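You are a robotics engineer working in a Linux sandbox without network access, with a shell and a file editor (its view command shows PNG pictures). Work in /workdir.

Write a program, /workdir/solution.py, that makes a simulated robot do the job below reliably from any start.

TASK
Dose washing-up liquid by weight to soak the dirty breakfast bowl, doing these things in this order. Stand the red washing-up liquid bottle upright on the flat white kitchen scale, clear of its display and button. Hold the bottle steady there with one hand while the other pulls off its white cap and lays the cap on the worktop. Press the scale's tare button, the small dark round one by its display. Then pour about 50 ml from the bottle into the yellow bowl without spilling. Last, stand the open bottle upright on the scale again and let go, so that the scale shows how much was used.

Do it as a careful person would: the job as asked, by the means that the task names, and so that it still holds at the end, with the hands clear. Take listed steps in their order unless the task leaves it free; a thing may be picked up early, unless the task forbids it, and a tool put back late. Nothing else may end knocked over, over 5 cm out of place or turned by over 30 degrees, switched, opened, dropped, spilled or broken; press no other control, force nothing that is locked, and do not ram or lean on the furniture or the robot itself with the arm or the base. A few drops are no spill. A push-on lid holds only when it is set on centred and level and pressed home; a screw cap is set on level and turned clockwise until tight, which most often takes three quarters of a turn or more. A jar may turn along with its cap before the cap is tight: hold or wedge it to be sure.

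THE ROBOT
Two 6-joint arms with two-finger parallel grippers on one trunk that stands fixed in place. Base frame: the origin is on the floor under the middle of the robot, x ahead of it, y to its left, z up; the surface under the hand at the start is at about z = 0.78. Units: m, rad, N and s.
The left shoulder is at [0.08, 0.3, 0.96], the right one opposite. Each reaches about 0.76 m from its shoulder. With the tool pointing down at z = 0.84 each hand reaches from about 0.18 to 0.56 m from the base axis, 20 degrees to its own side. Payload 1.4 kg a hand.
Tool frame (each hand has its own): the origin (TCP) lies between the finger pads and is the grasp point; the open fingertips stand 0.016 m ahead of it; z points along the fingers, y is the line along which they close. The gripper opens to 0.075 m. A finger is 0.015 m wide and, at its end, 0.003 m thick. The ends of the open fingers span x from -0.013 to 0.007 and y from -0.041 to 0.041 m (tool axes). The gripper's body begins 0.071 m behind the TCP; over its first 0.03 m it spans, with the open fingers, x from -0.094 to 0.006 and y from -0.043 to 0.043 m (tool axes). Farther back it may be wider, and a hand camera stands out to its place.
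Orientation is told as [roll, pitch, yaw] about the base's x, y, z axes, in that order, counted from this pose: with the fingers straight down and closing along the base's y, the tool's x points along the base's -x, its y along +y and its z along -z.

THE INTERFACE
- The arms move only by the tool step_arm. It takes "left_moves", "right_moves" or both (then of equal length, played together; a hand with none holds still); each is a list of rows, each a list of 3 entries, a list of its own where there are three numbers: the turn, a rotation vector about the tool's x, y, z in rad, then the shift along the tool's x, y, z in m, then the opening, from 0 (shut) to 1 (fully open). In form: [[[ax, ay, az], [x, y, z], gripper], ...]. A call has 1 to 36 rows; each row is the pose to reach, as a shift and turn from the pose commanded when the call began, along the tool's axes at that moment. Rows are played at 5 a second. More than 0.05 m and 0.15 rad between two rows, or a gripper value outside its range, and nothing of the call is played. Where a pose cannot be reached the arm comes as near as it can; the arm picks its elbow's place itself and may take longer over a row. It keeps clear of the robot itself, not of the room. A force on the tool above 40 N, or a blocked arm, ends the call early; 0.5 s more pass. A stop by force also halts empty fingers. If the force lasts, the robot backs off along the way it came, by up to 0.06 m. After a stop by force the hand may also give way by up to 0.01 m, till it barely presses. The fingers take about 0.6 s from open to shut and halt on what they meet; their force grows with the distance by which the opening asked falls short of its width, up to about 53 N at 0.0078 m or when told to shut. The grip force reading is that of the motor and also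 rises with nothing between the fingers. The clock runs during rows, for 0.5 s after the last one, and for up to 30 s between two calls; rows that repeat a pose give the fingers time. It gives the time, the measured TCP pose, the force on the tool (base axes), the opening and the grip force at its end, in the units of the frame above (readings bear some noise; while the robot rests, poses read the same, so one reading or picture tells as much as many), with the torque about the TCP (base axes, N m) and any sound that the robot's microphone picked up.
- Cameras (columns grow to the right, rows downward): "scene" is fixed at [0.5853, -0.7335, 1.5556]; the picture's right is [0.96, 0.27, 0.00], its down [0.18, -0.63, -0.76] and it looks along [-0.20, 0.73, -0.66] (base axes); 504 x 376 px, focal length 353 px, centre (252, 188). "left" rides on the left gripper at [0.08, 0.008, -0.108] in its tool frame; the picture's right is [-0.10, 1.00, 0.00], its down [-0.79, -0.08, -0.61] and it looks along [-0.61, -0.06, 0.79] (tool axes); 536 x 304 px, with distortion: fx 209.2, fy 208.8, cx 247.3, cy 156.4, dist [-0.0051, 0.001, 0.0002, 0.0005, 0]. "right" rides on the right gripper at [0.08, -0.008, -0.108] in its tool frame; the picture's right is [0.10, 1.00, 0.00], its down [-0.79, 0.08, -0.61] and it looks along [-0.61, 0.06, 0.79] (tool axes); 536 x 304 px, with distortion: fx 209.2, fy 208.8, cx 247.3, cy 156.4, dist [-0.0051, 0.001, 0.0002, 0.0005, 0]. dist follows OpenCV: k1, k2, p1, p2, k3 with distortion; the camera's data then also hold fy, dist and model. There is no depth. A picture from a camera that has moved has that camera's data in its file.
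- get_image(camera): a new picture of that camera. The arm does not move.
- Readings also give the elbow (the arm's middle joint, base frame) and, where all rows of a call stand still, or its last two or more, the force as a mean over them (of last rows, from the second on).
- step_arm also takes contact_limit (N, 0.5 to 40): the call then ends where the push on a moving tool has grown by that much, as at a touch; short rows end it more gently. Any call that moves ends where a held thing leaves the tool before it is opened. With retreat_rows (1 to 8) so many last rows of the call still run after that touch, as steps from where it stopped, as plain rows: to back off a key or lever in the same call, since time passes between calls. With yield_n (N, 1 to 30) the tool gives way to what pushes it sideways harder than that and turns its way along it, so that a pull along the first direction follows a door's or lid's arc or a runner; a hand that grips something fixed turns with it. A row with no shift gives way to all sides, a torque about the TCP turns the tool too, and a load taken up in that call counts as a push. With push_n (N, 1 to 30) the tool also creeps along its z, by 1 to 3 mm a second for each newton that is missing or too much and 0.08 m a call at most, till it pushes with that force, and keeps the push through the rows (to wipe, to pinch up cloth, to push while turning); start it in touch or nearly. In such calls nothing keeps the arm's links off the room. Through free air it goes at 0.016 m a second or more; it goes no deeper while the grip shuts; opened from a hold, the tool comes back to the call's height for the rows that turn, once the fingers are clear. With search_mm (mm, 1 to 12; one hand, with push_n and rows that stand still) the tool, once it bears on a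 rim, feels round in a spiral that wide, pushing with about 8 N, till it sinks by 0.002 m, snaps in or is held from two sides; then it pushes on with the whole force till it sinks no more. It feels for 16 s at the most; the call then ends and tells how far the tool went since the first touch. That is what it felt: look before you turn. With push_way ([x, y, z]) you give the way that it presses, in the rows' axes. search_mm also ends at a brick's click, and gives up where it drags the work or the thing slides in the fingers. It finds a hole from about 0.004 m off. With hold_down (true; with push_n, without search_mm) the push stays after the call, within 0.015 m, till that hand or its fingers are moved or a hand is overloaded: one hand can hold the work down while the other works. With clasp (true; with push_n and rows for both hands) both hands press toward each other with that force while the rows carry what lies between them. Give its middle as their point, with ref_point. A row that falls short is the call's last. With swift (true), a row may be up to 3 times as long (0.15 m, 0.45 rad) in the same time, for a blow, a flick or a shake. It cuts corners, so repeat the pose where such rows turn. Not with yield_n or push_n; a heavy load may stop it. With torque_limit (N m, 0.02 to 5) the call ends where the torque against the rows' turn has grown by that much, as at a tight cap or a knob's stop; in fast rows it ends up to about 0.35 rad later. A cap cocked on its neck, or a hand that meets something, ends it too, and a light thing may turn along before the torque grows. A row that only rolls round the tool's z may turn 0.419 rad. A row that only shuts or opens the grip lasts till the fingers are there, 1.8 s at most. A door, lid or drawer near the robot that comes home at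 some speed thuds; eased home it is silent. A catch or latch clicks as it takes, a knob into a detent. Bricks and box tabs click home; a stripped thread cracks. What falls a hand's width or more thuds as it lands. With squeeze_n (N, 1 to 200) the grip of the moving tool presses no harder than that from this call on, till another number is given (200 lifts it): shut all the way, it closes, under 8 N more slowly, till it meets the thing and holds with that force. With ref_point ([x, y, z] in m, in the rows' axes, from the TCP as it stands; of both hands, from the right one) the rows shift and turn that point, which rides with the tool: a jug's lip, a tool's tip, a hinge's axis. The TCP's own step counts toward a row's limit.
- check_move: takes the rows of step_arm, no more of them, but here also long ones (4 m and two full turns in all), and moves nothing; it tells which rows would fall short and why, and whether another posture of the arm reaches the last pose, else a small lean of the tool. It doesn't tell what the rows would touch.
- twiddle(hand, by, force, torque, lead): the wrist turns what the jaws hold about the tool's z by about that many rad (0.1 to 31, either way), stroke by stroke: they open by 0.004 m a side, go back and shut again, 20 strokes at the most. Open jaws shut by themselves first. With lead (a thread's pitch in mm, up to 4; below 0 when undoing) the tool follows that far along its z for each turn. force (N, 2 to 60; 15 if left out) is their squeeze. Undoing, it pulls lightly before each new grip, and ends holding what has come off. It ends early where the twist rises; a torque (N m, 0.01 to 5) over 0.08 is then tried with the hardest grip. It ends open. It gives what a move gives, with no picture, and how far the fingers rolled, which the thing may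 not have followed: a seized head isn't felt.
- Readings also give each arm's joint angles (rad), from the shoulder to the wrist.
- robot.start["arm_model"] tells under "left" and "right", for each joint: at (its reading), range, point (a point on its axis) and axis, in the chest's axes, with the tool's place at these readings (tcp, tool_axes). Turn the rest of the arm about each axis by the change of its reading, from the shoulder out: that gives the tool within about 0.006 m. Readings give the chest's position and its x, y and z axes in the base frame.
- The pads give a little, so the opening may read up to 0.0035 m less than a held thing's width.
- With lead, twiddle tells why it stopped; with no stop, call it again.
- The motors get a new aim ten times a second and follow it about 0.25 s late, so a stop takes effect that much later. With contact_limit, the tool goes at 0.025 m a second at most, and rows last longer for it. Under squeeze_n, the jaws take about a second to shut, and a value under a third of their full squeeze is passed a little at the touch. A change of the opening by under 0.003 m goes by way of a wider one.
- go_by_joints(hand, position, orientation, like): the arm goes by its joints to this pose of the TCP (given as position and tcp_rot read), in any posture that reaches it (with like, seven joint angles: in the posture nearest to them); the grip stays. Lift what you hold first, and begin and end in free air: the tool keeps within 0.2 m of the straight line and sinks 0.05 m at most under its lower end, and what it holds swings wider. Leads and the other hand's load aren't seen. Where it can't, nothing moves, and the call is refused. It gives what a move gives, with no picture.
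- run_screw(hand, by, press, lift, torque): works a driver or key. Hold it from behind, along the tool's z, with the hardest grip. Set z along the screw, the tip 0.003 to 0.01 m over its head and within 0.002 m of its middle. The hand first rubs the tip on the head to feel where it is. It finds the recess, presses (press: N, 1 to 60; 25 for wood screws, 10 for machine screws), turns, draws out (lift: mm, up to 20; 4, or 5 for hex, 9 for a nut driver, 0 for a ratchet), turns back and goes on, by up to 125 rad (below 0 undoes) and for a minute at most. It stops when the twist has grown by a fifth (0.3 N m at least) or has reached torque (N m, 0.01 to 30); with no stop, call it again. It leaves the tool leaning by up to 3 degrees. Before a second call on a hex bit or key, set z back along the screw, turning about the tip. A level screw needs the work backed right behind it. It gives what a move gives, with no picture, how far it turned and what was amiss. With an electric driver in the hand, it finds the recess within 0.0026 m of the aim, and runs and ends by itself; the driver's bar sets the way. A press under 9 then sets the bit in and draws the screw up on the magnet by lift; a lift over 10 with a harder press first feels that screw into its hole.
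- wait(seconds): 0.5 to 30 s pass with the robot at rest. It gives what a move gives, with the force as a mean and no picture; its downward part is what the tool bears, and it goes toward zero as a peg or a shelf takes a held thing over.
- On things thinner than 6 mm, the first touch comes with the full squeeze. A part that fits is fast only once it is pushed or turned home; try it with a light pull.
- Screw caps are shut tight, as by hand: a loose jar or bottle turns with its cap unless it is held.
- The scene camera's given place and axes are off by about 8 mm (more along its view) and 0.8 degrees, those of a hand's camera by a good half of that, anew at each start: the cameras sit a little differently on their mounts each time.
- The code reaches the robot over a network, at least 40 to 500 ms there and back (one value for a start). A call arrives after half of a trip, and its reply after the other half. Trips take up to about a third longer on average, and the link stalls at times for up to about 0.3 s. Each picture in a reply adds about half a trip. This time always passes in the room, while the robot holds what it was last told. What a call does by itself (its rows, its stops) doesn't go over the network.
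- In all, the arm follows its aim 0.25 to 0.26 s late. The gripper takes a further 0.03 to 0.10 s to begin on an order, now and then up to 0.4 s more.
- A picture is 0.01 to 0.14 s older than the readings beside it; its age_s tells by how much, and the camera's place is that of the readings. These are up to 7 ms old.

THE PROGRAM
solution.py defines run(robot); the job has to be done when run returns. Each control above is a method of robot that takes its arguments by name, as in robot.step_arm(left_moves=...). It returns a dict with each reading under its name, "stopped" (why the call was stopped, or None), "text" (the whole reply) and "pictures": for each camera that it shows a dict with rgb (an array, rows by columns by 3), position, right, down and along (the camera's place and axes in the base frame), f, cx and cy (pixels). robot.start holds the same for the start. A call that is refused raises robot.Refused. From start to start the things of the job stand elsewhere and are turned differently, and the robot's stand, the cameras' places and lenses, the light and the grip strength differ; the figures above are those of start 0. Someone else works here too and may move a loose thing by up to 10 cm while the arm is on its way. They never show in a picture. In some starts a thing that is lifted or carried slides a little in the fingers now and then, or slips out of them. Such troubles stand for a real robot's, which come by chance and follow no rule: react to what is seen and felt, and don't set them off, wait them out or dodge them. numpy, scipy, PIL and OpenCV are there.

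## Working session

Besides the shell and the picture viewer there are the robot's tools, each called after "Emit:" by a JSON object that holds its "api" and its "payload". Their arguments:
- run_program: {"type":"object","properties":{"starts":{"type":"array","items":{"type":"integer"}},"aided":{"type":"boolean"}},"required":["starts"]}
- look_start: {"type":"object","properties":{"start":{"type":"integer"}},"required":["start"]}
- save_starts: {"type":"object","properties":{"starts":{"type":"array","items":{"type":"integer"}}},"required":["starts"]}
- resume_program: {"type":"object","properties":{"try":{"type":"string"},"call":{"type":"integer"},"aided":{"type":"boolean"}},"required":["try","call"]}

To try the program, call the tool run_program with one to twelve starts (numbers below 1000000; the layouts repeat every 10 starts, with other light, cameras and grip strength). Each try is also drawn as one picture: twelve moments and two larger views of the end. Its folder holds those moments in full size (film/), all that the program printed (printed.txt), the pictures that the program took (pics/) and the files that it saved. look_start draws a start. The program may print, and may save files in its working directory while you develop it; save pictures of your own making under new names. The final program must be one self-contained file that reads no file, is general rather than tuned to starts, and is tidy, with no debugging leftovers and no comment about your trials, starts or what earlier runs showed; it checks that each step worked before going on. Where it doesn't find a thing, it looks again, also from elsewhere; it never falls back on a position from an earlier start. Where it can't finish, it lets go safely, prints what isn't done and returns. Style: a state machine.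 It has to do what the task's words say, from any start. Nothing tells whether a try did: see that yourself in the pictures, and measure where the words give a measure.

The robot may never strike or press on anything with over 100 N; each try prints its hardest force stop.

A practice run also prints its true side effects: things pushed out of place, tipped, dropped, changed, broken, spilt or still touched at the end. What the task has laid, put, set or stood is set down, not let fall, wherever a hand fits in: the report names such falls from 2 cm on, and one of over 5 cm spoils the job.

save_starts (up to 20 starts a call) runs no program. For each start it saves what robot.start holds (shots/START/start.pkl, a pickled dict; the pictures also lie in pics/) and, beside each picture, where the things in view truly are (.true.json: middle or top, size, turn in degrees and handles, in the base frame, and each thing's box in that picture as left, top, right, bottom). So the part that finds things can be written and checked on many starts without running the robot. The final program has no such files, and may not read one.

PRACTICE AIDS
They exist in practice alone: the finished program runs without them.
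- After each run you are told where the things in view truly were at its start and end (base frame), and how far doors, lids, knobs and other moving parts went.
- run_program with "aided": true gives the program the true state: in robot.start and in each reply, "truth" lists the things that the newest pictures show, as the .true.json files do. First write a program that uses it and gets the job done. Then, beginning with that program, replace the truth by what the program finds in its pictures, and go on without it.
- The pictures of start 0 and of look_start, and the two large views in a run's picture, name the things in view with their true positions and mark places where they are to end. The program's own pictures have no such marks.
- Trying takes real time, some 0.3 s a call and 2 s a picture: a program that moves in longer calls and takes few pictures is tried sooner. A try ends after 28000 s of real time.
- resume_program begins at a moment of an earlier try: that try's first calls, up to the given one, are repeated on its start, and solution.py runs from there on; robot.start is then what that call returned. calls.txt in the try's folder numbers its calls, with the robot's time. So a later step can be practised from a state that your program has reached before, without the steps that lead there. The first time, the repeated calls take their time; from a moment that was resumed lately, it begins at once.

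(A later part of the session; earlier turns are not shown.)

View /workdir/dev/a.png

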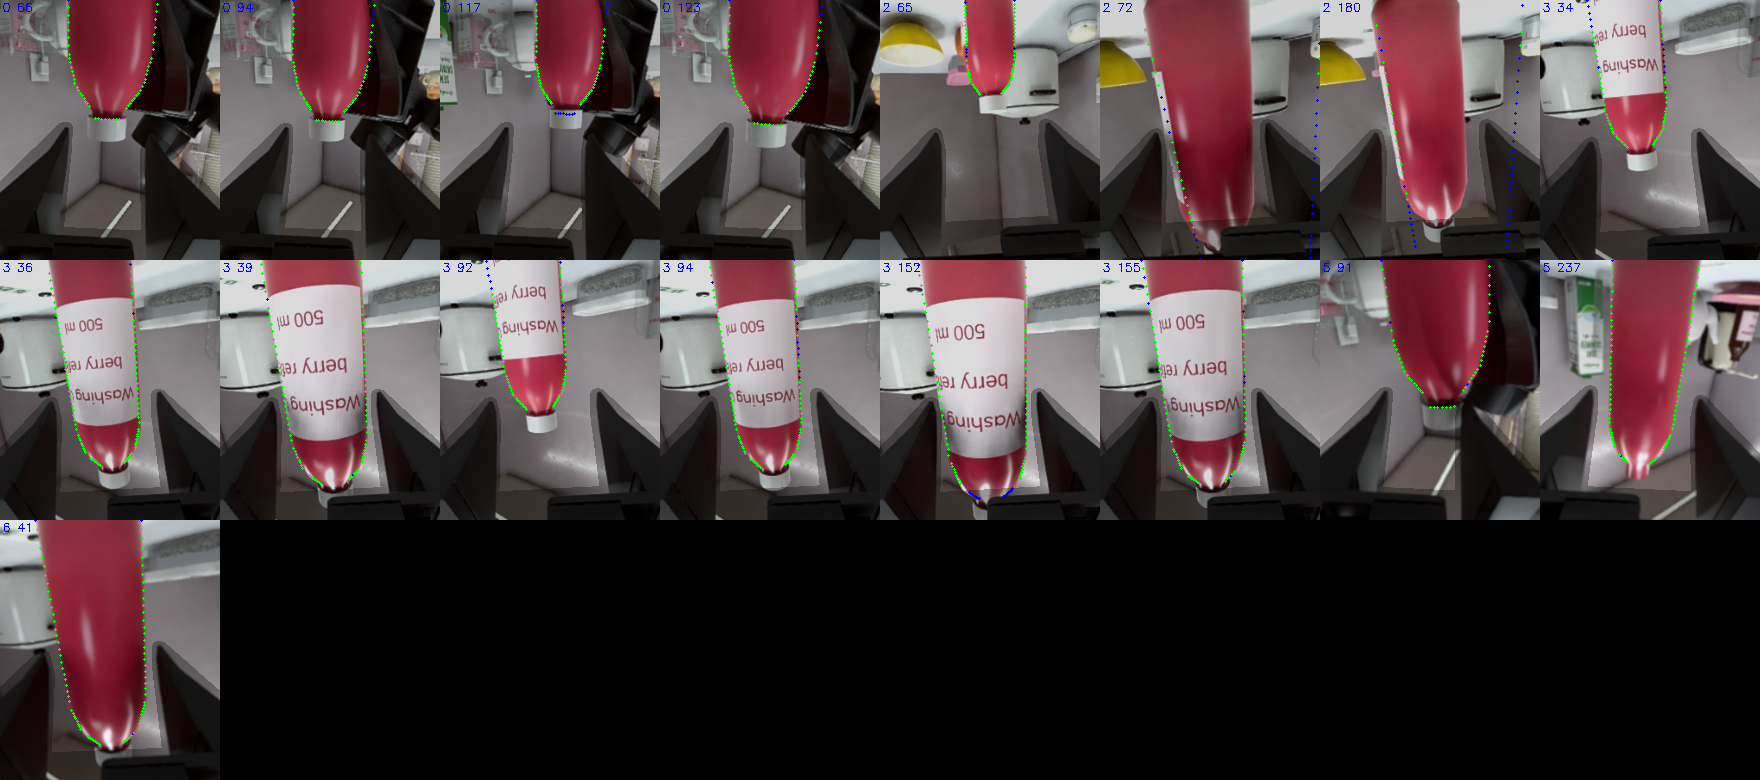

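```bash
cd /workdir && ls src dev runs && wc -l src/*.py
```

```text
dev:
a.png
am.py
b.png
bot2.py
bot3.py
cam.py
e1.py
e2.py
e3.py
e4.py
e5.py
e6.py
e7.py
fake.py
g1.py
kin.py
ld.py
lib0.py
mk.sh
mk2.sh
mont.py
ov0.png
ov12.png
ov18.png
ov2.py
ov6.png
overview.py
plan.py
t1.py
t10.py
t11.py
t12.py
t13.py
t14.py
t15.py
t16.py
t17.py
t18.py
t19.py
t2.py
t20.py
t21.py
t22.py
t23.py
t3.py
t4.py
t5.py
t6.py
t7.py
t8.py
t9.py
trace.py
vis.py
wrap.py

runs:
002_start4
003_start4
004_start4
005_start14
006_start14
007_start14
008_start14
009_start14
010_start0
010_start1
010_start11
010_start2
010_start3
010_start5
010_start6
010_start7
010_start8
010_start9
011_start0
011_start1
011_start2
011_start3
011_start5
011_start6

src:
a_head.py
b_geom.py
c_view.py
d_find.py
e_arm.py
f_job.py
   41 src/a_head.py
  140 src/b_geom.py
  162 src/c_view.py
  305 src/d_find.py
  319 src/e_arm.py
  408 src/f_job.py
 1375 total
```

```bash
cd /workdir && cat src/a_head.py src/b_geom.py src/c_view.py
```

```text
"""Dose washing-up liquid into the breakfast bowl, by weight.

The job is a state machine (class Job).  The left hand stands the bottle on the
scale and holds it there.  The right hand pulls off the cap, tares the scale,
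pours while the left camera watches the bowl, puts the bottle back and reads
the display.  Things are found by fitting their known shapes to the
pictures, and each is looked at again just before it is touched.
"""
import copy
from collections import namedtuple

import cv2
import numpy as np
from PIL import Image, ImageDraw, ImageFont
from scipy.optimize import least_squares, minimize
from scipy.spatial.transform import Rotation

DEG = np.pi / 180
UP = np.array([0.0, 0.0, 1.0])

DOSE, DOSE_TOLERANCE = 50, 5
FIRST_TILT = 78 * DEG
PATIENCE = 8

# Shapes of the things, in metres.
WORKTOP = 0.78
BOTTLE_PROFILE = np.array([(0.004, 0.0325), (0.146, 0.0325), (0.171, 0.027), (0.189, 0.014), (0.21, 0.014)])
BOTTLE_WIDTH, BOTTLE_HEIGHT, BOTTLE_WEIGHT_N = 0.065, 0.21, 2.4
LABEL_SPAN = (0.033, 0.138)
CAP_WIDTH, CAP_EDGE = 0.034, 0.196
BOWL_RADIUS, BOWL_HEIGHT = 0.075, 0.068
# Radius of a pool in the bowl, and the millilitres that it holds.
POOL_VOLUMES = np.array([(0, 0), (0.018, 4), (0.026, 9), (0.035, 16), (0.0405, 30), (0.0455, 50), (0.049, 66),
                         (0.056, 112)])
SCALE_TOP = WORKTOP + 0.018
# Parts of the scale, from the middle of its display; x runs along the lettering.
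DISPLAY_HALF = np.array([0.0302, 0.012])
BUTTON, BUTTON_RADIUS = np.array([0.055, 0.0, 0.0023]), 0.009
PAN, PAN_HALF = np.array([0.0, 0.104, 0.0]), 0.07
SCALE_MIDDLE, SCALE_HALF = np.array([0.0, 0.086, 0.0]), np.array([0.085, 0.11])


# ---------------------------------------------------------------- geometry

def unit(v):
    v = np.asarray(v, float)
    return v / np.maximum(np.linalg.norm(v, axis=-1, keepdims=True), 1e-12)


def heading(angle):
    """Level unit vector(s) at this angle from the base's x."""
    return np.stack([np.cos(angle), np.sin(angle), np.zeros_like(angle)], -1)


def at_height(point, z):
    return np.array([point[0], point[1], z])


def turn(vector):
    """Rotation matrix of a rotation vector."""
    return cv2.Rodrigues(np.array(vector, float))[0]


def turn_vector(matrix):
    return Rotation.from_matrix(matrix).as_rotvec()


def turn_between(a, b):
    normal = np.cross(a, b)
    return turn(unit(normal) * np.arctan2(np.linalg.norm(normal), a @ b))


FINGERS_DOWN = np.diag([-1.0, 1.0, -1.0])


def aim(yaw, dip, roll=0.0):
    """Tool axes with the fingers heading along yaw, dipped below the level."""
    return turn([0, 0, yaw]) @ turn([0, dip - np.pi / 2, 0]) @ FINGERS_DOWN @ turn([0, 0, roll])


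def grid(*axes):
    return np.stack(np.meshgrid(*axes, indexing="ij"), -1)


def between(start, goal, stride, swing=0.12):
    """Evenly spaced poses on the straight way from one pose to another."""
    shift, rotation = goal[0] - start[0], turn_vector(start[1].T @ goal[1])
    count = int(max(np.linalg.norm(shift) / stride, np.linalg.norm(rotation) / swing)) + 1
    return [(start[0] + shift * share, start[1] @ turn(rotation * share)) for share in np.arange(1, count + 1) / count]


def gap_between(a, b):
    """Least distance between two sets of spheres (x, y, z, radius)."""
    return (np.linalg.norm(a[:, None, :3] - b[None, :, :3], axis=2) - a[:, None, 3] - b[None, :, 3]).min()


def bottle_spheres(foot, axis=UP):
    sizes = ((0.034, 0.034), (0.07, 0.034), (0.11, 0.034), (0.148, 0.034), (0.2, 0.019))
    return np.array([np.r_[foot + height * axis, radius] for height, radius in sizes])


def bowl_spheres(rim):
    ring = rim - 0.02 * UP + (BOWL_RADIUS - 0.02) * heading(np.arange(0, 360, 30) * DEG)
    return np.c_[np.vstack([ring, rim - 0.02 * UP]), np.full(13, 0.028)]


FULL_GAP = 0.075
FINGERTIP = np.array([0.005, 0.0, 0.016])
FINGER_SPHERES = np.array([(0, 0.002, 0.012, 0.004), (-0.008, 0.006, -0.02, 0.011), (-0.01, 0.014, -0.05, 0.015),
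                           (-0.047, 0.013, -0.058, 0.016), (-0.083, 0.015, -0.066, 0.012)])
HAND_SPHERES = np.array([(-0.06, 0.032, -0.082, 0.013), (-0.06, -0.032, -0.082, 0.013), (-0.01, 0, -0.08, 0.018),
                         (-0.085, 0, -0.074, 0.011), (-0.075, 0, -0.09, 0.022), (-0.044, 0, -0.11, 0.035),
                         (-0.044, 0, -0.16, 0.04), (0.08, 0, -0.11, 0.02), (0.03, 0, -0.125, 0.012)])


class Kinematics:
    """Closed-form model of one arm: yaw, shoulder, elbow, wrist pitch, wrist bend, roll."""

    def __init__(self, model, chest):
        joints = [0, 1, 3, 4, 5, 6]
        reading, limits, axis = (np.array(model[key])[joints] for key in ("at", "range", "axis"))
        point = np.array(model["point"])[joints] + chest
        tcp, axes = np.array(model["tcp"]) + chest, np.array(model["tool_axes"]).T
        wrist = point[5] + axis[5] * ((point[4] - point[5]) @ axis[5])
        self.root = at_height(point[0], point[1][2])
        self.links = np.linalg.norm(np.diff([self.root, *point[1:4], wrist], axis=0), axis=1)
        self.wrist_in_tool = axes.T @ (wrist - tcp)
        offset = np.r_[0, reading[1:4] - self.solve(tcp, axes)[1:4], np.pi / 2, 0]
        self.low, self.high = limits[:, 0] - offset, limits[:, 1] - offset
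        self.low[0], self.high[0], self.low[2] = -2.5, 2.5, 0.2

    def solve(self, position, axes):
        """Joint angles for a tool pose, or None where it is too far."""
        reach, upper, fore, hand = self.links
        wrist = position + axes @ self.wrist_in_tool - self.root
        yaw = np.arctan2(wrist[1], wrist[0])
        local = turn([0, 0, -yaw]) @ axes
        pitch = (np.arctan2(local[0, 2], local[2, 2]) + 1) % (2 * np.pi) - 1
        bend = np.arcsin(np.clip(local[1, 2], -1, 1))
        rest = turn([bend, 0, 0]) @ turn([0, -pitch, 0]) @ local
        out, up = np.hypot(*wrist[:2]) - reach - hand * np.sin(pitch), wrist[2] - hand * np.cos(pitch)
        cosine = (out ** 2 + up ** 2 - upper ** 2 - fore ** 2) / (2 * upper * fore)
        if abs(cosine) > 1:
            return None
        elbow = np.arccos(cosine)
        shoulder = np.arctan2(out, up) - np.arctan2(fore * np.sin(elbow), upper + fore * cosine)
        return np.array([yaw, shoulder, elbow, pitch - shoulder - elbow, bend, np.arctan2(rest[1, 0], rest[0, 0])])

    def chain(self, q):
        """Places of shoulder, elbow and both wrist joints, and the tool's pose."""
        angles = np.r_[np.pi / 2, np.cumsum(q[1:4])][:, None]
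        steps = self.links[:, None] * (np.sin(angles) * heading(q[0]) + np.cos(angles) * UP)
        joints = self.root + np.cumsum(steps, axis=0)
        axes = turn([0, 0, q[0]]) @ turn([0, angles[3, 0], 0]) @ turn([-q[4], 0, 0]) @ turn([0, 0, q[5]])
        return joints, joints[3] - axes @ self.wrist_in_tool, axes

    def pose(self, q):
        return self.chain(q)[1:]

    def margin(self, q):
        """Angle left to the nearest joint limit."""
        return -1.0 if q is None else min((q - self.low).min(), (self.high - q).min())

    def spheres(self, q, gap):
        """The arm and its hand, with the fingers this far apart, as spheres."""
        joints, position, axes = self.chain(q)
        finger = FINGER_SPHERES + [0, gap / 2, 0, 0]
        hand = np.vstack([finger, finger * [1, -1, 1, 1], HAND_SPHERES])
        limbs = [a + (b - a) * t for a, b in (joints[:2], joints[1:3]) for t in (0.25, 0.5, 0.75, 1)]
        motor = joints[3] + 0.07 * np.cross(unit(joints[3] - joints[2]), heading(q[0] + np.pi / 2))
        return np.vstack([np.c_[position + hand[:, :3] @ axes.T, hand[:, 3]], np.c_[limbs + [motor], np.full(9, 0.042)]])

    def preload(self, q, lift):
        """Angles to command so that the soft joints rest at q while lifting this many newtons."""
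        stiffness = np.array([80.0, 80.0, 80.0, 10.0, 10.0, 10.0])
        lever = (np.array([self.pose(q + step)[0][2] for step in 1e-5 * np.eye(6)]) - self.pose(q)[0][2]) / 1e-5
        return np.clip(q + lever * lift / stiffness, self.low + 0.005, self.high - 0.005)

    def bearing(self, point):
        return np.arctan2(point[1] - self.root[1], point[0] - self.root[0])


# ---------------------------------------------------------------- pictures

class View:
    """A white-balanced picture with its camera; `hidden` marks the pixels that the robot covers."""

    def __init__(self, picture, fixed=False):
        self.fixed = fixed
        rgb = np.asarray(picture["rgb"], np.float32)
        pale = rgb.min(2) * (rgb.max(2) < 252)
        white = np.median(rgb[pale >= np.percentile(pale, 85)], axis=0) + 1
        self.rgb = np.minimum(rgb * (white.min() / white), 255 * white.min() / white.max())
        self.place = np.array(picture["position"], float)
        self.axes = Rotation.from_matrix(np.array([picture[k] for k in ("right", "down", "along")]).T).as_matrix()
        self.focal = np.array([picture["f"], picture.get("fy", picture["f"])])
        self.centre = np.array([picture["cx"], picture["cy"]]) - 0.5
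        self.distortion = picture.get("dist", [0.0] * 5)
        self.hidden = np.zeros(self.rgb.shape[:2], np.float32)

    def project(self, points):
        local = (points - self.place) @ self.axes
        x, y = np.moveaxis(local[..., :2] / np.maximum(local[..., 2:], 1e-3), -1, 0)
        k1, k2, p1, p2, _ = self.distortion
        x, y = np.clip(x, -9, 9), np.clip(y, -9, 9)
        r2 = np.minimum(x * x + y * y, 3)
        gain = 1 + k1 * r2 + k2 * r2 * r2
        bent = [x * gain + 2 * p1 * x * y + p2 * (r2 + 2 * x * x), y * gain + p1 * (r2 + 2 * y * y) + 2 * p2 * x * y]
        return np.stack(bent, -1) * self.focal + self.centre

    def shows(self, pixels):
        size = np.array(self.rgb.shape[1::-1])
        return ((pixels > 2) & (pixels < size - 3)).all(-1) & (sample(self.hidden, pixels) < 0.5)

    def moved(self, shift, rotation=(0, 0, 0)):
        view = copy.copy(self)
        view.place, view.axes = self.place + shift, turn(rotation) @ self.axes
        return view

    def seen_from(self, position, axes):
        """The same view, with the camera's place and axes told in a tool's frame."""
        view = copy.copy(self)
        view.place, view.axes = axes.T @ (self.place - position), axes.T @ self.axes
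        return view

    def placed(self, point, z):
        """A point found in this view, put at its known height.

        The fixed camera is surer of the direction, a hand's camera of the distance.
        """
        sight = point - self.place
        return point + sight * (z - point[2]) / sight[2] if self.fixed else at_height(point, z)

    def hide_own_hand(self, position, axes, gap):
        finger = 1e-3 * np.array([(6, 0, 16), (6, 3.5, 16), (-9, 0, 12), (6, 8, -11), (6, 26, -52), (6, 26, -65),
                                  (-45, 0, -40), (-45, 26, -65), (6, 0, -65), (-45, 0, -65)]) + [0, gap / 2, 0]
        body = grid([0.006, -0.06], [-0.043, 0.043], [-0.062, -0.085]).reshape(-1, 3)
        for part in (finger, finger * [1, -1, 1], body):
            outline = cv2.convexHull(self.project(position + part @ axes.T).round().astype(np.int32))
            cv2.fillConvexPoly(self.hidden, outline, 1)
            cv2.polylines(self.hidden, [outline], True, 1, 7)

    def hide_spheres(self, spheres, subject=None):
        """Mark what these spheres cover; with a subject, only those that lie in front of it."""
        depths = (spheres[:, :3] - self.place) @ self.axes[:, 2]
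        limit = np.inf if subject is None else np.linalg.norm(subject - self.place)
        for sphere, pixel, depth in zip(spheres, self.project(spheres[:, :3]), depths):
            if depth > 0.1 and np.linalg.norm(sphere[:3] - self.place) < limit:
                cv2.circle(self.hidden, (int(pixel[0]), int(pixel[1])), int(self.focal[0] * sphere[3] / depth), 1, -1)


def sample(image, pixels):
    """Bilinear values of an image at an array of pixel places."""
    flat = pixels.reshape(-1, 2)
    padded = np.zeros((-(-len(flat) // 1024) * 1024, 2), np.float32)
    padded[:len(flat)] = flat
    values = cv2.remap(image, padded.reshape(-1, 1024, 2), None, cv2.INTER_LINEAR, borderMode=cv2.BORDER_REPLICATE)
    return values.reshape((-1,) + image.shape[2:])[:len(flat)].reshape(pixels.shape[:-1] + image.shape[2:])


def find_edges(image, pixels, normals, reach, sign=0):
    """The strongest edge along each normal (rising, falling or either), and its contrast."""
    offsets = np.arange(-reach - 1, reach + 1.01, 0.25)
    profile = sample(image, pixels[:, None] + offsets[None, :, None] * normals[:, None])
    step, offsets = profile[:, 8:] - profile[:, :-8], offsets[4:-4]
    step = np.reshape(sign, (-1, 1)) * step if np.any(sign) else np.sqrt((step ** 2).reshape(step.shape[:2] + (-1,)).mean(2))
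    best = (step * (1 - 0.3 * (offsets / reach) ** 2)).argmax(1)
    contrast = step[np.arange(len(step)), best] * ((best > 0) & (best < len(offsets) - 1))
    return pixels + offsets[best][:, None] * normals, contrast


def softened(misses):
    """Misses scaled so that stray large ones count little in a least-squares fit."""
    return np.sign(misses) * np.sqrt(np.log1p(misses ** 2))


def fit_outline(view, outline, spread, passes):
    """Fit a shape's parameters to the edges in a picture.

    outline(x) gives points of the shape's contour and their outward directions, and spread how far each
    parameter may stray from zero.  Each pass is a function that finds edges near the projected contour.
    Blur may push all edges outward alike, which is fitted too.
    Returns the parameters, which points lie on an edge, and which are in sight.
    """
    def misses(x):
        return ((view.project(outline(x[:-1])[0]) - edges) * normals).sum(1) + x[-1]

    x = np.zeros(len(spread) + 1)
    for number, search in enumerate(passes):
        points, outward = outline(x[:-1])
        pixels = view.project(points)
        normals, in_sight = unit(view.project(points + 1e-4 * outward) - pixels), view.shows(pixels)
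        edges, usable = search(pixels, normals)
        usable = usable & in_sight & view.shows(edges)
        noise, bleed = (0.4, 0.1) if number >= len(passes) - 2 else (1.5, 0.5)
        scales = np.r_[spread, bleed]
        x = least_squares(lambda x: np.r_[softened(misses(x)[usable] / noise), x / scales], x,
                          x_scale=scales, ftol=1e-4).x
        fit_outline.dbg=(view.project(outline(x[:-1])[0]),edges,usable,x)
    return x[:-1], usable & (np.abs(misses(x)) < 1.0), in_sight


def edge_search(image, reach, sign, least):
    def search(pixels, normals):
        edges, contrast = find_edges(image, pixels, normals, reach, sign)
        return edges, contrast > least
    return search


def seen_mean(view, values, pixels):
    """Mean of the values whose pixels are in sight (over the last axis), and their share."""
    seen = view.shows(pixels)
    return (values * seen).sum(-1) / np.maximum(seen.sum(-1), 1), seen.mean(-1)


def fit_mount(view):
    """Shift and turn of a hand camera on its mount, from the outline of the open fingers; all in the tool's frame."""
    outline = np.array([((6, 41.6, 11), (6, 45.5, -11.2)), ((6, 45.5, -11.2), (6, 62.3, -51)),
                        ((6, 62.7, -55), (6, 62.5, -63)), ((-27, 37.5, -15), (-12, 37.5, 4.5))]) * 1e-3
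    points, normals = [], []
    for side in (1, -1):
        for a, b in outline * [1, side, 1]:
            along = unit(view.project(b) - view.project(a))
            points += [a + share * (b - a) for share in (0.15, 0.38, 0.62, 0.85)]
            normals += [side * np.array([along[1], -along[0]])] * 4
        points += [[0.006, side * 0.0393, 0.016]] * 3
        normals += [[0.0, -1.0]] * 3
    points, normals, grey = np.array(points), np.array(normals), view.rgb.mean(2)
    shifts = 1e-3 * grid(np.arange(-12, 13, 1.5), np.arange(-12, 13, 1.5), np.arange(-18, 19, 2)).reshape(-1, 3)
    shifts = shifts @ view.axes.T
    pixels, levelled = view.project(points[None] - shifts[:, None]), np.clip(grey, 30, 130)
    scores = (sample(levelled, pixels + 3 * normals) - sample(levelled, pixels - 3 * normals)).mean(1)
    mount = np.r_[shifts[scores.argmax()], 0, 0, 0]

    def misses(x):
        return ((view.moved(x[:3], x[3:]).project(points) - edges) * normals).sum(1)[contrast > 15]

    for reach in (5, 3):
        edges, contrast = find_edges(grey, view.moved(mount[:3], mount[3:]).project(points), normals, reach, 1)
        mount = least_squares(lambda x: np.r_[misses(x) / 0.5, x[:3] / 0.008, x[3:] / 0.003], mount,
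                              loss="soft_l1", x_scale=0.003).x
    return mount if (np.abs(misses(mount)) < 1).sum() > 0.5 * len(points) else None
```

```bash
cd /workdir && cat src/d_find.py
```

```text
# ---------------------------------------------------------------- finding things

def places_near(view, point, radius, step, slack):
    """Places to try around a point, also higher and lower by as much as a camera off by `slack` rad errs."""
    offsets = grid(*[np.arange(-radius, radius + step / 2, step)] * 2, [0]).reshape(-1, 3)
    level = point + offsets[np.linalg.norm(offsets, axis=1) <= radius]
    layers = round(slack * np.linalg.norm(point - view.place) / (1.5 * step))
    return np.vstack([level + 1.5 * step * layer * UP for layer in range(-layers, layers + 1)])


def best_places(places, scores, least):
    """The few best-scoring places that lie apart."""
    best, scores = [], scores.copy()
    while len(best) < 4 and scores.max() > least:
        best.append(places[scores.argmax()])
        scores[np.linalg.norm(places - best[-1], axis=1) < 0.018] = 0
    return best


def redness(view):
    red, green, blue = np.moveaxis(view.rgb, 2, 0)
    return (red - np.maximum(green, 2 * green - blue)) / (red + 30)


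def yellowness(view):
    red, green, blue = np.moveaxis(view.rgb, 2, 0)
    return (np.minimum(np.minimum(red, green), 2 * green - 0.85 * red) - blue) / (green + 30)


def blueness(view):
    red, _, blue = np.moveaxis(view.rgb, 2, 0)
    return (blue - red) / (blue + red + 60)


def bottle_contour(view, foot, axis, heights, sides):
    """Points where the sight lines graze a bottle, and the outward directions there."""
    radius = np.interp(heights, *BOTTLE_PROFILE.T)
    slope = (np.interp(heights + 1e-4, *BOTTLE_PROFILE.T) - radius) / 1e-4
    centres = foot[..., None, :] + heights[:, None] * axis
    along = (view.place - centres) @ axis
    across = view.place - centres - along[..., None] * axis
    cosine = np.clip((radius + slope * along) / np.linalg.norm(across, axis=-1), -0.95, 0.95)[..., None]
    radial = cosine * unit(across) + sides[:, None] * np.sqrt(1 - cosine ** 2) * np.cross(axis, unit(across))
    return centres + radius[:, None] * radial, radial - slope[:, None] * axis


def bottle_front(view, foot, axis, height, radius, angles):
    """Points of a circle round a bottle's axis, at these angles from the side that faces the camera."""
    across = unit(np.cross(axis, view.place - foot))[..., None, :]
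    angles = np.array(angles)[:, None] * DEG
    return foot[..., None, :] + height * axis + radius * (
        np.cos(angles) * np.cross(across, axis) + np.sin(angles) * across)


def score_bottles(view, feet, axis, play):
    """How well a bottle at each of these places, give or take the play, explains the red in a picture (1 at best)."""
    def front(*circles):
        return np.concatenate([bottle_front(view, feet, axis, *circle, (-55, 0, 55)) for circle in circles], 1)

    def mean(image, points):
        pixels = view.project(points)
        return seen_mean(view, sample(image, pixels), pixels)

    highlights_filled = cv2.morphologyEx(redness(view), cv2.MORPH_CLOSE, np.ones((9, 9)))
    pale, stray = np.clip((0.4 - highlights_filled) / 0.25, 0, 1), np.clip(redness(view) / 0.5, 0, 1) ** 2
    pale_foot, foot_seen = mean(pale ** 2, front((0.008, 0.032), (0.022, 0.032)))
    pale_top, top_seen = mean(pale, front((0.143, 0.032), (0.153, 0.031), (0.163, 0.028)))
    heights = np.array([0.01, 0.025, 0.06, 0.1, 0.125, 0.145, 0.16, 0.175])
    sides = [bottle_contour(view, feet, axis, heights, np.full(len(heights), side)) for side in (1, -1)]
    beside = np.maximum(*[mean(stray, contour + play * outward)[0] for contour, outward in sides])
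    beyond, _ = mean(stray, front((-play, 0.03 + play), (0.213 + play, -0.015)))
    in_sight = np.interp(foot_seen + top_seen, [0.2, 0.6, 2], [0, 0.85, 1])
    return (1 - np.hypot(pale_foot, pale_top) - beside - 0.8 * beyond) * in_sight


def fit_bottle(view, foot, axis=UP, capped=False):
    """How well the bottle's outline fits (0 to 1), and its foot and axis.  With capped, the cap's edge counts too."""
    heights = np.r_[np.arange(0.008, 0.145, 0.005), np.arange(0.149, 0.17, 0.003), np.arange(0.173, 0.188, 0.002)]
    heights, sides = np.tile(heights, 2), np.repeat([1, -1], len(heights))
    ends = [(0.001, 0.031, -1)] + [(CAP_EDGE, 0.015, 1)] * capped
    angles = np.linspace(-40, 40, 8)
    plain = np.r_[(heights < LABEL_SPAN[0]) | (heights > LABEL_SPAN[1]), np.ones(len(ends) * len(angles), bool)]
    sideways = unit(np.cross(axis, view.place - foot))
    middle = foot + 0.12 * axis

    def placed(x):
        leaning = unit(axis + x[3] * sideways + x[4] * np.cross(axis, sideways))
        return middle + x[:3] - 0.12 * leaning, leaning

    def outline(x):
        foot, axis = placed(x)
        parts = [bottle_contour(view, foot, axis, heights, sides)]
        parts += [(bottle_front(view, foot, axis, height, radius, angles), np.tile(way * axis, (len(angles), 1)))
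                  for height, radius, way in ends]
        return [np.vstack(part) for part in zip(*parts)]

    red = np.clip(redness(view), 0, 0.5)
    reach = max(4, round(0.014 * view.focal[0] / np.linalg.norm(middle - view.place)))
    passes = [edge_search(red, r, -1, np.where(plain, 0.04, 0.12)) for r in (reach, reach, 4)]
    passes += [edge_search(view.rgb, r, 0, np.where(plain, 8, 14)) for r in (3, 2)]
    x, matched, in_sight = fit_outline(view, outline, np.array([0.02, 0.02, 0.02, 0.06, 0.04]), passes)
    foot, axis = placed(x)
    outlined = (matched * (1 + plain)).sum() / ((in_sight * (1 + plain)).sum() + 10)
    filled = score_bottles(view, foot[None], axis, 4 * np.linalg.norm(middle - view.place) / view.focal[0])[0]
    fit_bottle.q = outlined, filled
    return outlined * filled, (foot, axis)


def find_bottle(view, near, radius, slack=0.03, axis=UP, capped=False):
    """Foot and axis of the bottle that has its foot within this radius of a place, or None."""
    sideways = unit(np.cross(axis, view.place - near))
    fits = [(0.3, None), fit_bottle(view, near, axis, capped)]
    for leaning in (unit(axis + lean * sideways) for lean in (0, slack, -slack)):
        if max(quality for quality, _ in fits) < 0.62:
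            feet = places_near(view, near + 0.12 * (axis - leaning), radius, 0.01, slack)
            scores = score_bottles(view, feet, leaning, 0.012) - np.abs(feet[:, 2] - near[2])
            fits += [fit_bottle(view, foot, leaning, capped) for foot in best_places(feet, scores, 0.35)]
    return max(fits, key=lambda fit: fit[0])[1]


def aligned_on_neck(view, foot, axis):
    """The view, turned so that the neck of a bottle at a known place lies where the picture shows it, or None."""
    ring = heading(np.arange(0, 360, 20) * DEG) @ turn_between(UP, axis).T

    def silhouette(profile):
        mask = np.zeros_like(view.hidden)
        circles = [view.project(foot + height * axis + radius * ring) for height, radius in profile]
        for pair in zip(circles, circles[1:]):
            cv2.fillConvexPoly(mask, cv2.convexHull(np.vstack(pair).round().astype(np.int32)), 1)
        return mask

    neck, reach = silhouette(BOTTLE_PROFILE[2:]), 40
    around = cv2.dilate(neck, np.ones((11, 11))) * (1 - silhouette(BOTTLE_PROFILE))
    if not around.any():
        return None
    red = np.pad(np.clip(redness(view) / 0.4, 0, 1) ** 2, reach)
    scores = cv2.matchTemplate(red, neck / neck.sum() - around / around.sum(), cv2.TM_CCORR)
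    _, score, _, shift = cv2.minMaxLoc(scores)
    middle = foot + 0.19 * axis
    shown = np.r_[(view.project(middle) + shift - reach - view.centre) / view.focal, 1]
    correction = turn_between(unit(view.axes @ shown), unit(middle - view.place))
    aligned_on_neck.q = score, np.array(shift) - reach
    return view.moved(0, turn_vector(correction)) if score > 0.45 else None


def find_bowl(view, near, radius, slack=0.03):
    """Middle of the rim of the bowl standing within this radius of a place, or None."""
    rims = places_near(view, at_height(near, WORKTOP + BOWL_HEIGHT), radius, 0.01, slack)
    ring = heading(np.arange(0, 360, 18) * DEG)
    soft = cv2.blur(np.clip(np.maximum(yellowness(view), blueness(view) - 0.08), -0.03, 0.25), (3, 3))
    inner, beside, below = (view.project(rims[:, None] + BOWL_RADIUS * scale * ring - drop * UP)
                            for scale, drop in ((0.88, 0), (1.15, 0), (1.15, 0.6 * BOWL_HEIGHT)))
    step = sample(soft, inner) - np.minimum(sample(soft, beside), sample(soft, below))
    scores, share = seen_mean(view, np.clip(step / 0.05, -0.3, 1) + step, inner)
    scores *= np.interp(share, [0.25, 0.5, 1], [0, 0.85, 1])
    fits = [fit_bowl(view, rim) for rim in best_places(rims, scores, 0.55)]
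    return max([(0, None), *fits], key=lambda fit: fit[0])[1]


def fit_bowl(view, rim):
    """How many edges the rim meets, and its middle.  The lining meets the yellow wall near by, the worktop beyond."""
    ring = heading(np.arange(0, 360, 5) * DEG)
    sight = unit(view.place - rim - BOWL_RADIUS * ring)
    near_side = (sight * ring).sum(1) > 0.15 * sight[:, 2]
    radii = np.where(near_side, BOWL_RADIUS - 0.004, BOWL_RADIUS)[:, None]
    yellow = np.clip(yellowness(view), -0.02, 0.5)
    reach = max(4, round(0.016 * view.focal[0] / np.linalg.norm(rim - view.place)))
    passes = [edge_search(yellow, r, np.where(near_side, 1, -1), 0.025) for r in (reach, reach, 4, 3, 2)]
    x, matched, in_sight = fit_outline(
        view, lambda x: (rim + x[:3] + radii * ring @ turn([x[3], x[4], 0]).T, ring),
        np.array([0.02, 0.02, 0.02, 0.03, 0.03]), passes)
    return (matched.sum(), rim + x[:3]) if matched.sum() >= max(26, 0.6 * in_sight.sum()) else (0, None)


class Scale:
    """Where the scale stands: the middle of its display, and its axes."""

    def __init__(self, display, axes):
        self.display, self.axes = display, axes

    def at(self, local):
        return self.display + local @ self.axes.T

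    def offset(self, point, part):
        """Level offset of a point from a part of the scale, in the scale's axes."""
        return ((point - self.at(part)) @ self.axes)[:2]


def find_scale(view, near, radius, yaws=np.arange(-180, 180, 10) * DEG):
    """The scale whose green display and dark button lie within this radius of a place, or None."""
    step, half = 0.003, 26
    span = np.arange(-round(radius / step) - half, round(radius / step) + half + 1) * step
    places = at_height(near, SCALE_TOP) + grid(span, span, [0])[:, :, 0]
    pixels = view.project(places)
    colour, seen = np.log(sample(view.rgb, pixels) + 20), view.shows(pixels).astype(np.float32)
    features = np.dstack([colour.mean(2), 4 * (colour[..., 1] - colour[..., ::2].mean(2))]) * seen[..., None]
    filling = cv2.blur(features, (21, 21)) / np.maximum(cv2.blur(seen, (21, 21)), 1e-3)[..., None]
    features += filling * (1 - seen[..., None])
    in_sight = cv2.blur(seen, (25, 25))[half:-half, half:-half] > 0.55
    patch, middle = grid(*[np.arange(-half, half + 1) * step] * 2, [0])[:, :, 0], np.array([0.02, 0, 0])
    best = 0.58, None
    for yaw in yaws:
        axes = turn([0, 0, yaw])
        local = (patch @ axes + middle)[..., :2]
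        display = (np.abs(local) < DISPLAY_HALF).all(-1)
        button = np.linalg.norm(local - BUTTON[:2], axis=-1) < BUTTON_RADIUS + 0.001
        window = ((np.abs(local - [0.012, 0.012]) < [0.068, 0.032]).all(-1))[..., None].astype(np.float32)
        pattern = cv2.GaussianBlur(np.dstack([-0.4 * display - 0.8 * button, 0.3 * display]), (0, 0), 1.2)
        pattern = ((pattern - (pattern * window).sum((0, 1)) / window.sum()) * window).astype(np.float32)
        total, squares = (cv2.filter2D(f, -1, window)[half:-half, half:-half] for f in (features, features ** 2))
        variation = np.sqrt(np.maximum((squares - total ** 2 / window.sum()).sum(2), 0) + 0.003 * window.sum())
        scores = cv2.matchTemplate(features, pattern, cv2.TM_CCORR) / (variation * np.linalg.norm(pattern)) * in_sight
        spot = np.unravel_index(scores.argmax(), scores.shape)
        if scores[spot] > best[0]:
            best = scores[spot], Scale(places[half:, half:][spot] - axes @ middle, axes)
    find_scale.score = best[0]
    return best[1]


def fit_panel(view, scale):
    """The scale's place from the outlines of its display and button in a close picture, or None."""
    shares = np.linspace(-0.85, 0.85, 9)
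    sides = np.array([(1, 0), (-1, 0), (0, 1), (0, -1)])
    border = np.array([[*(side + share * side[::-1]) * DISPLAY_HALF, 0] for side in sides for share in shares])
    ring = heading(np.arange(0, 360, 15) * DEG)
    facing = ring @ scale.axes.T @ (view.place - scale.at(BUTTON)) > 0
    points = np.vstack([border, BUTTON + BUTTON_RADIUS * ring - facing[:, None] * BUTTON[2] * UP])
    outward = np.vstack([np.c_[np.repeat(sides, len(shares), axis=0), np.zeros(len(border))], ring])
    on_button = np.arange(len(points)) >= len(border)

    grey = view.rgb[..., ::2].mean(2)
    backdrop = np.percentile(sample(grey, view.project(scale.at(0.8 * border))), 60)
    unlettered = np.maximum(grey, backdrop)

    def search_within(reach):
        def search(pixels, normals):
            frame, frame_contrast = find_edges(unlettered, pixels, normals, reach, 1)
            disc, disc_contrast = find_edges(grey, pixels, normals, reach, 1)
            return np.where(on_button[:, None], disc, frame), np.where(on_button, disc_contrast > 25, frame_contrast > 5)
        return search

    def placed(x):
        return Scale(scale.display + x[:3], turn(x[3:]) @ scale.axes)

    wide = max(6, round(0.005 * view.focal[0] / np.linalg.norm(scale.display - view.place)))
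    x, matched, in_sight = fit_outline(view, lambda x: (placed(x).at(points), outward @ placed(x).axes.T),
                                       np.array([0.01, 0.01, 0.01, 0.05, 0.05, 0.1]),
                                       [search_within(reach) for reach in (wide, wide, 6, 4, 3, 2)])
    fit_panel.q = matched[on_button].sum(), matched[~on_button].sum()
    framed = matched[~on_button].sum() >= max(14, 0.6 * in_sight[~on_button].sum())
    return placed(x) if framed and matched[on_button].sum() >= 9 else None


def read_display(view, scale):
    """The grams on the display, or None where it shows no number from -150 to 9."""
    places = 0.00025 * grid(np.arange(-120, 120), -np.arange(-48, 48), [0])[:, :, 0].swapaxes(0, 1)
    ink = -sample(view.rgb.mean(2), view.project(scale.at(places)))
    ink = np.maximum(ink, np.percentile(ink, 40))
    font = ImageFont.load_default(80)

    def likeness(grams):
        text, sheet = f"{grams} g", Image.new("L", (216, 82))
        widths = np.array([{"-": 28, " ": 23, "g": 51}.get(letter, 47) for letter in text])
        for letter, middle in zip(text, np.cumsum(widths) - (widths + widths.sum() - sheet.width) / 2):
            ImageDraw.Draw(sheet).text((middle, 59), letter, 255, font, anchor="ms", stroke_width=2)
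        pattern = cv2.GaussianBlur(np.asarray(sheet, np.float32), (0, 0), 3)
        return cv2.matchTemplate(ink, pattern, cv2.TM_CCOEFF_NORMED).max()

    score, grams = max((likeness(grams), grams) for grams in range(-150, 10))
    read_display.q = sorted((round(float(likeness(g)), 3), g) for g in range(-150, 10))[-3:]
    return grams if score > 0.7 else None


def pool_volume(view, rim):
    """Millilitres in the bowl, from the radius of the blue pool; None where the pool cannot be made out."""
    def seen_over_rim(points):
        crossing = points + (view.place - points) * (rim[2] - points[..., 2:]) / (view.place[2] - points[..., 2:])
        return np.linalg.norm(crossing - rim, axis=-1) < BOWL_RADIUS - 0.007

    step, level = 0.001, rim - 0.052 * UP
    places = level + grid(*[np.arange(-0.06, 0.06, step)] * 2, [0])[:, :, 0]
    pixels = view.project(places)
    blue = (sample(blueness(view), pixels) > 0.05) & seen_over_rim(places)
    blue = cv2.morphologyEx(blue.astype(np.uint8), cv2.MORPH_OPEN, np.ones((5, 5), np.uint8))
    floor = np.linalg.norm(places - level, axis=-1) < 0.03
    if (view.shows(pixels) & seen_over_rim(places))[floor].mean() < 0.6:
        return None
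    if not blue.any():
        return 0.0
    hull = cv2.convexHull(places[blue > 0][:, :2].astype(np.float32))
    radius, centre = np.sqrt(cv2.contourArea(hull) / np.pi), places[blue > 0].mean(0)
    pool_volume.q = radius, 0, 0
    if radius > 0.028:
        ring = heading(np.arange(0, 360, 6) * DEG)
        least = np.where(seen_over_rim(centre + (radius + 0.001) * ring), 12, np.inf)
        passes = [edge_search(view.rgb[..., 0].copy(), reach, 1, least) for reach in (7, 4, 3, 2)]
        x, matched, _ = fit_outline(view, lambda x: (centre + [x[0], x[1], 0] + (radius + x[2]) * ring, ring),
                                    np.full(3, 0.01), passes)
        if matched.sum() < 24:
            return None
        pool_volume.q = radius, radius + x[2], matched.sum()
        radius += x[2]
    return float(np.interp(radius, *POOL_VOLUMES.T))
```

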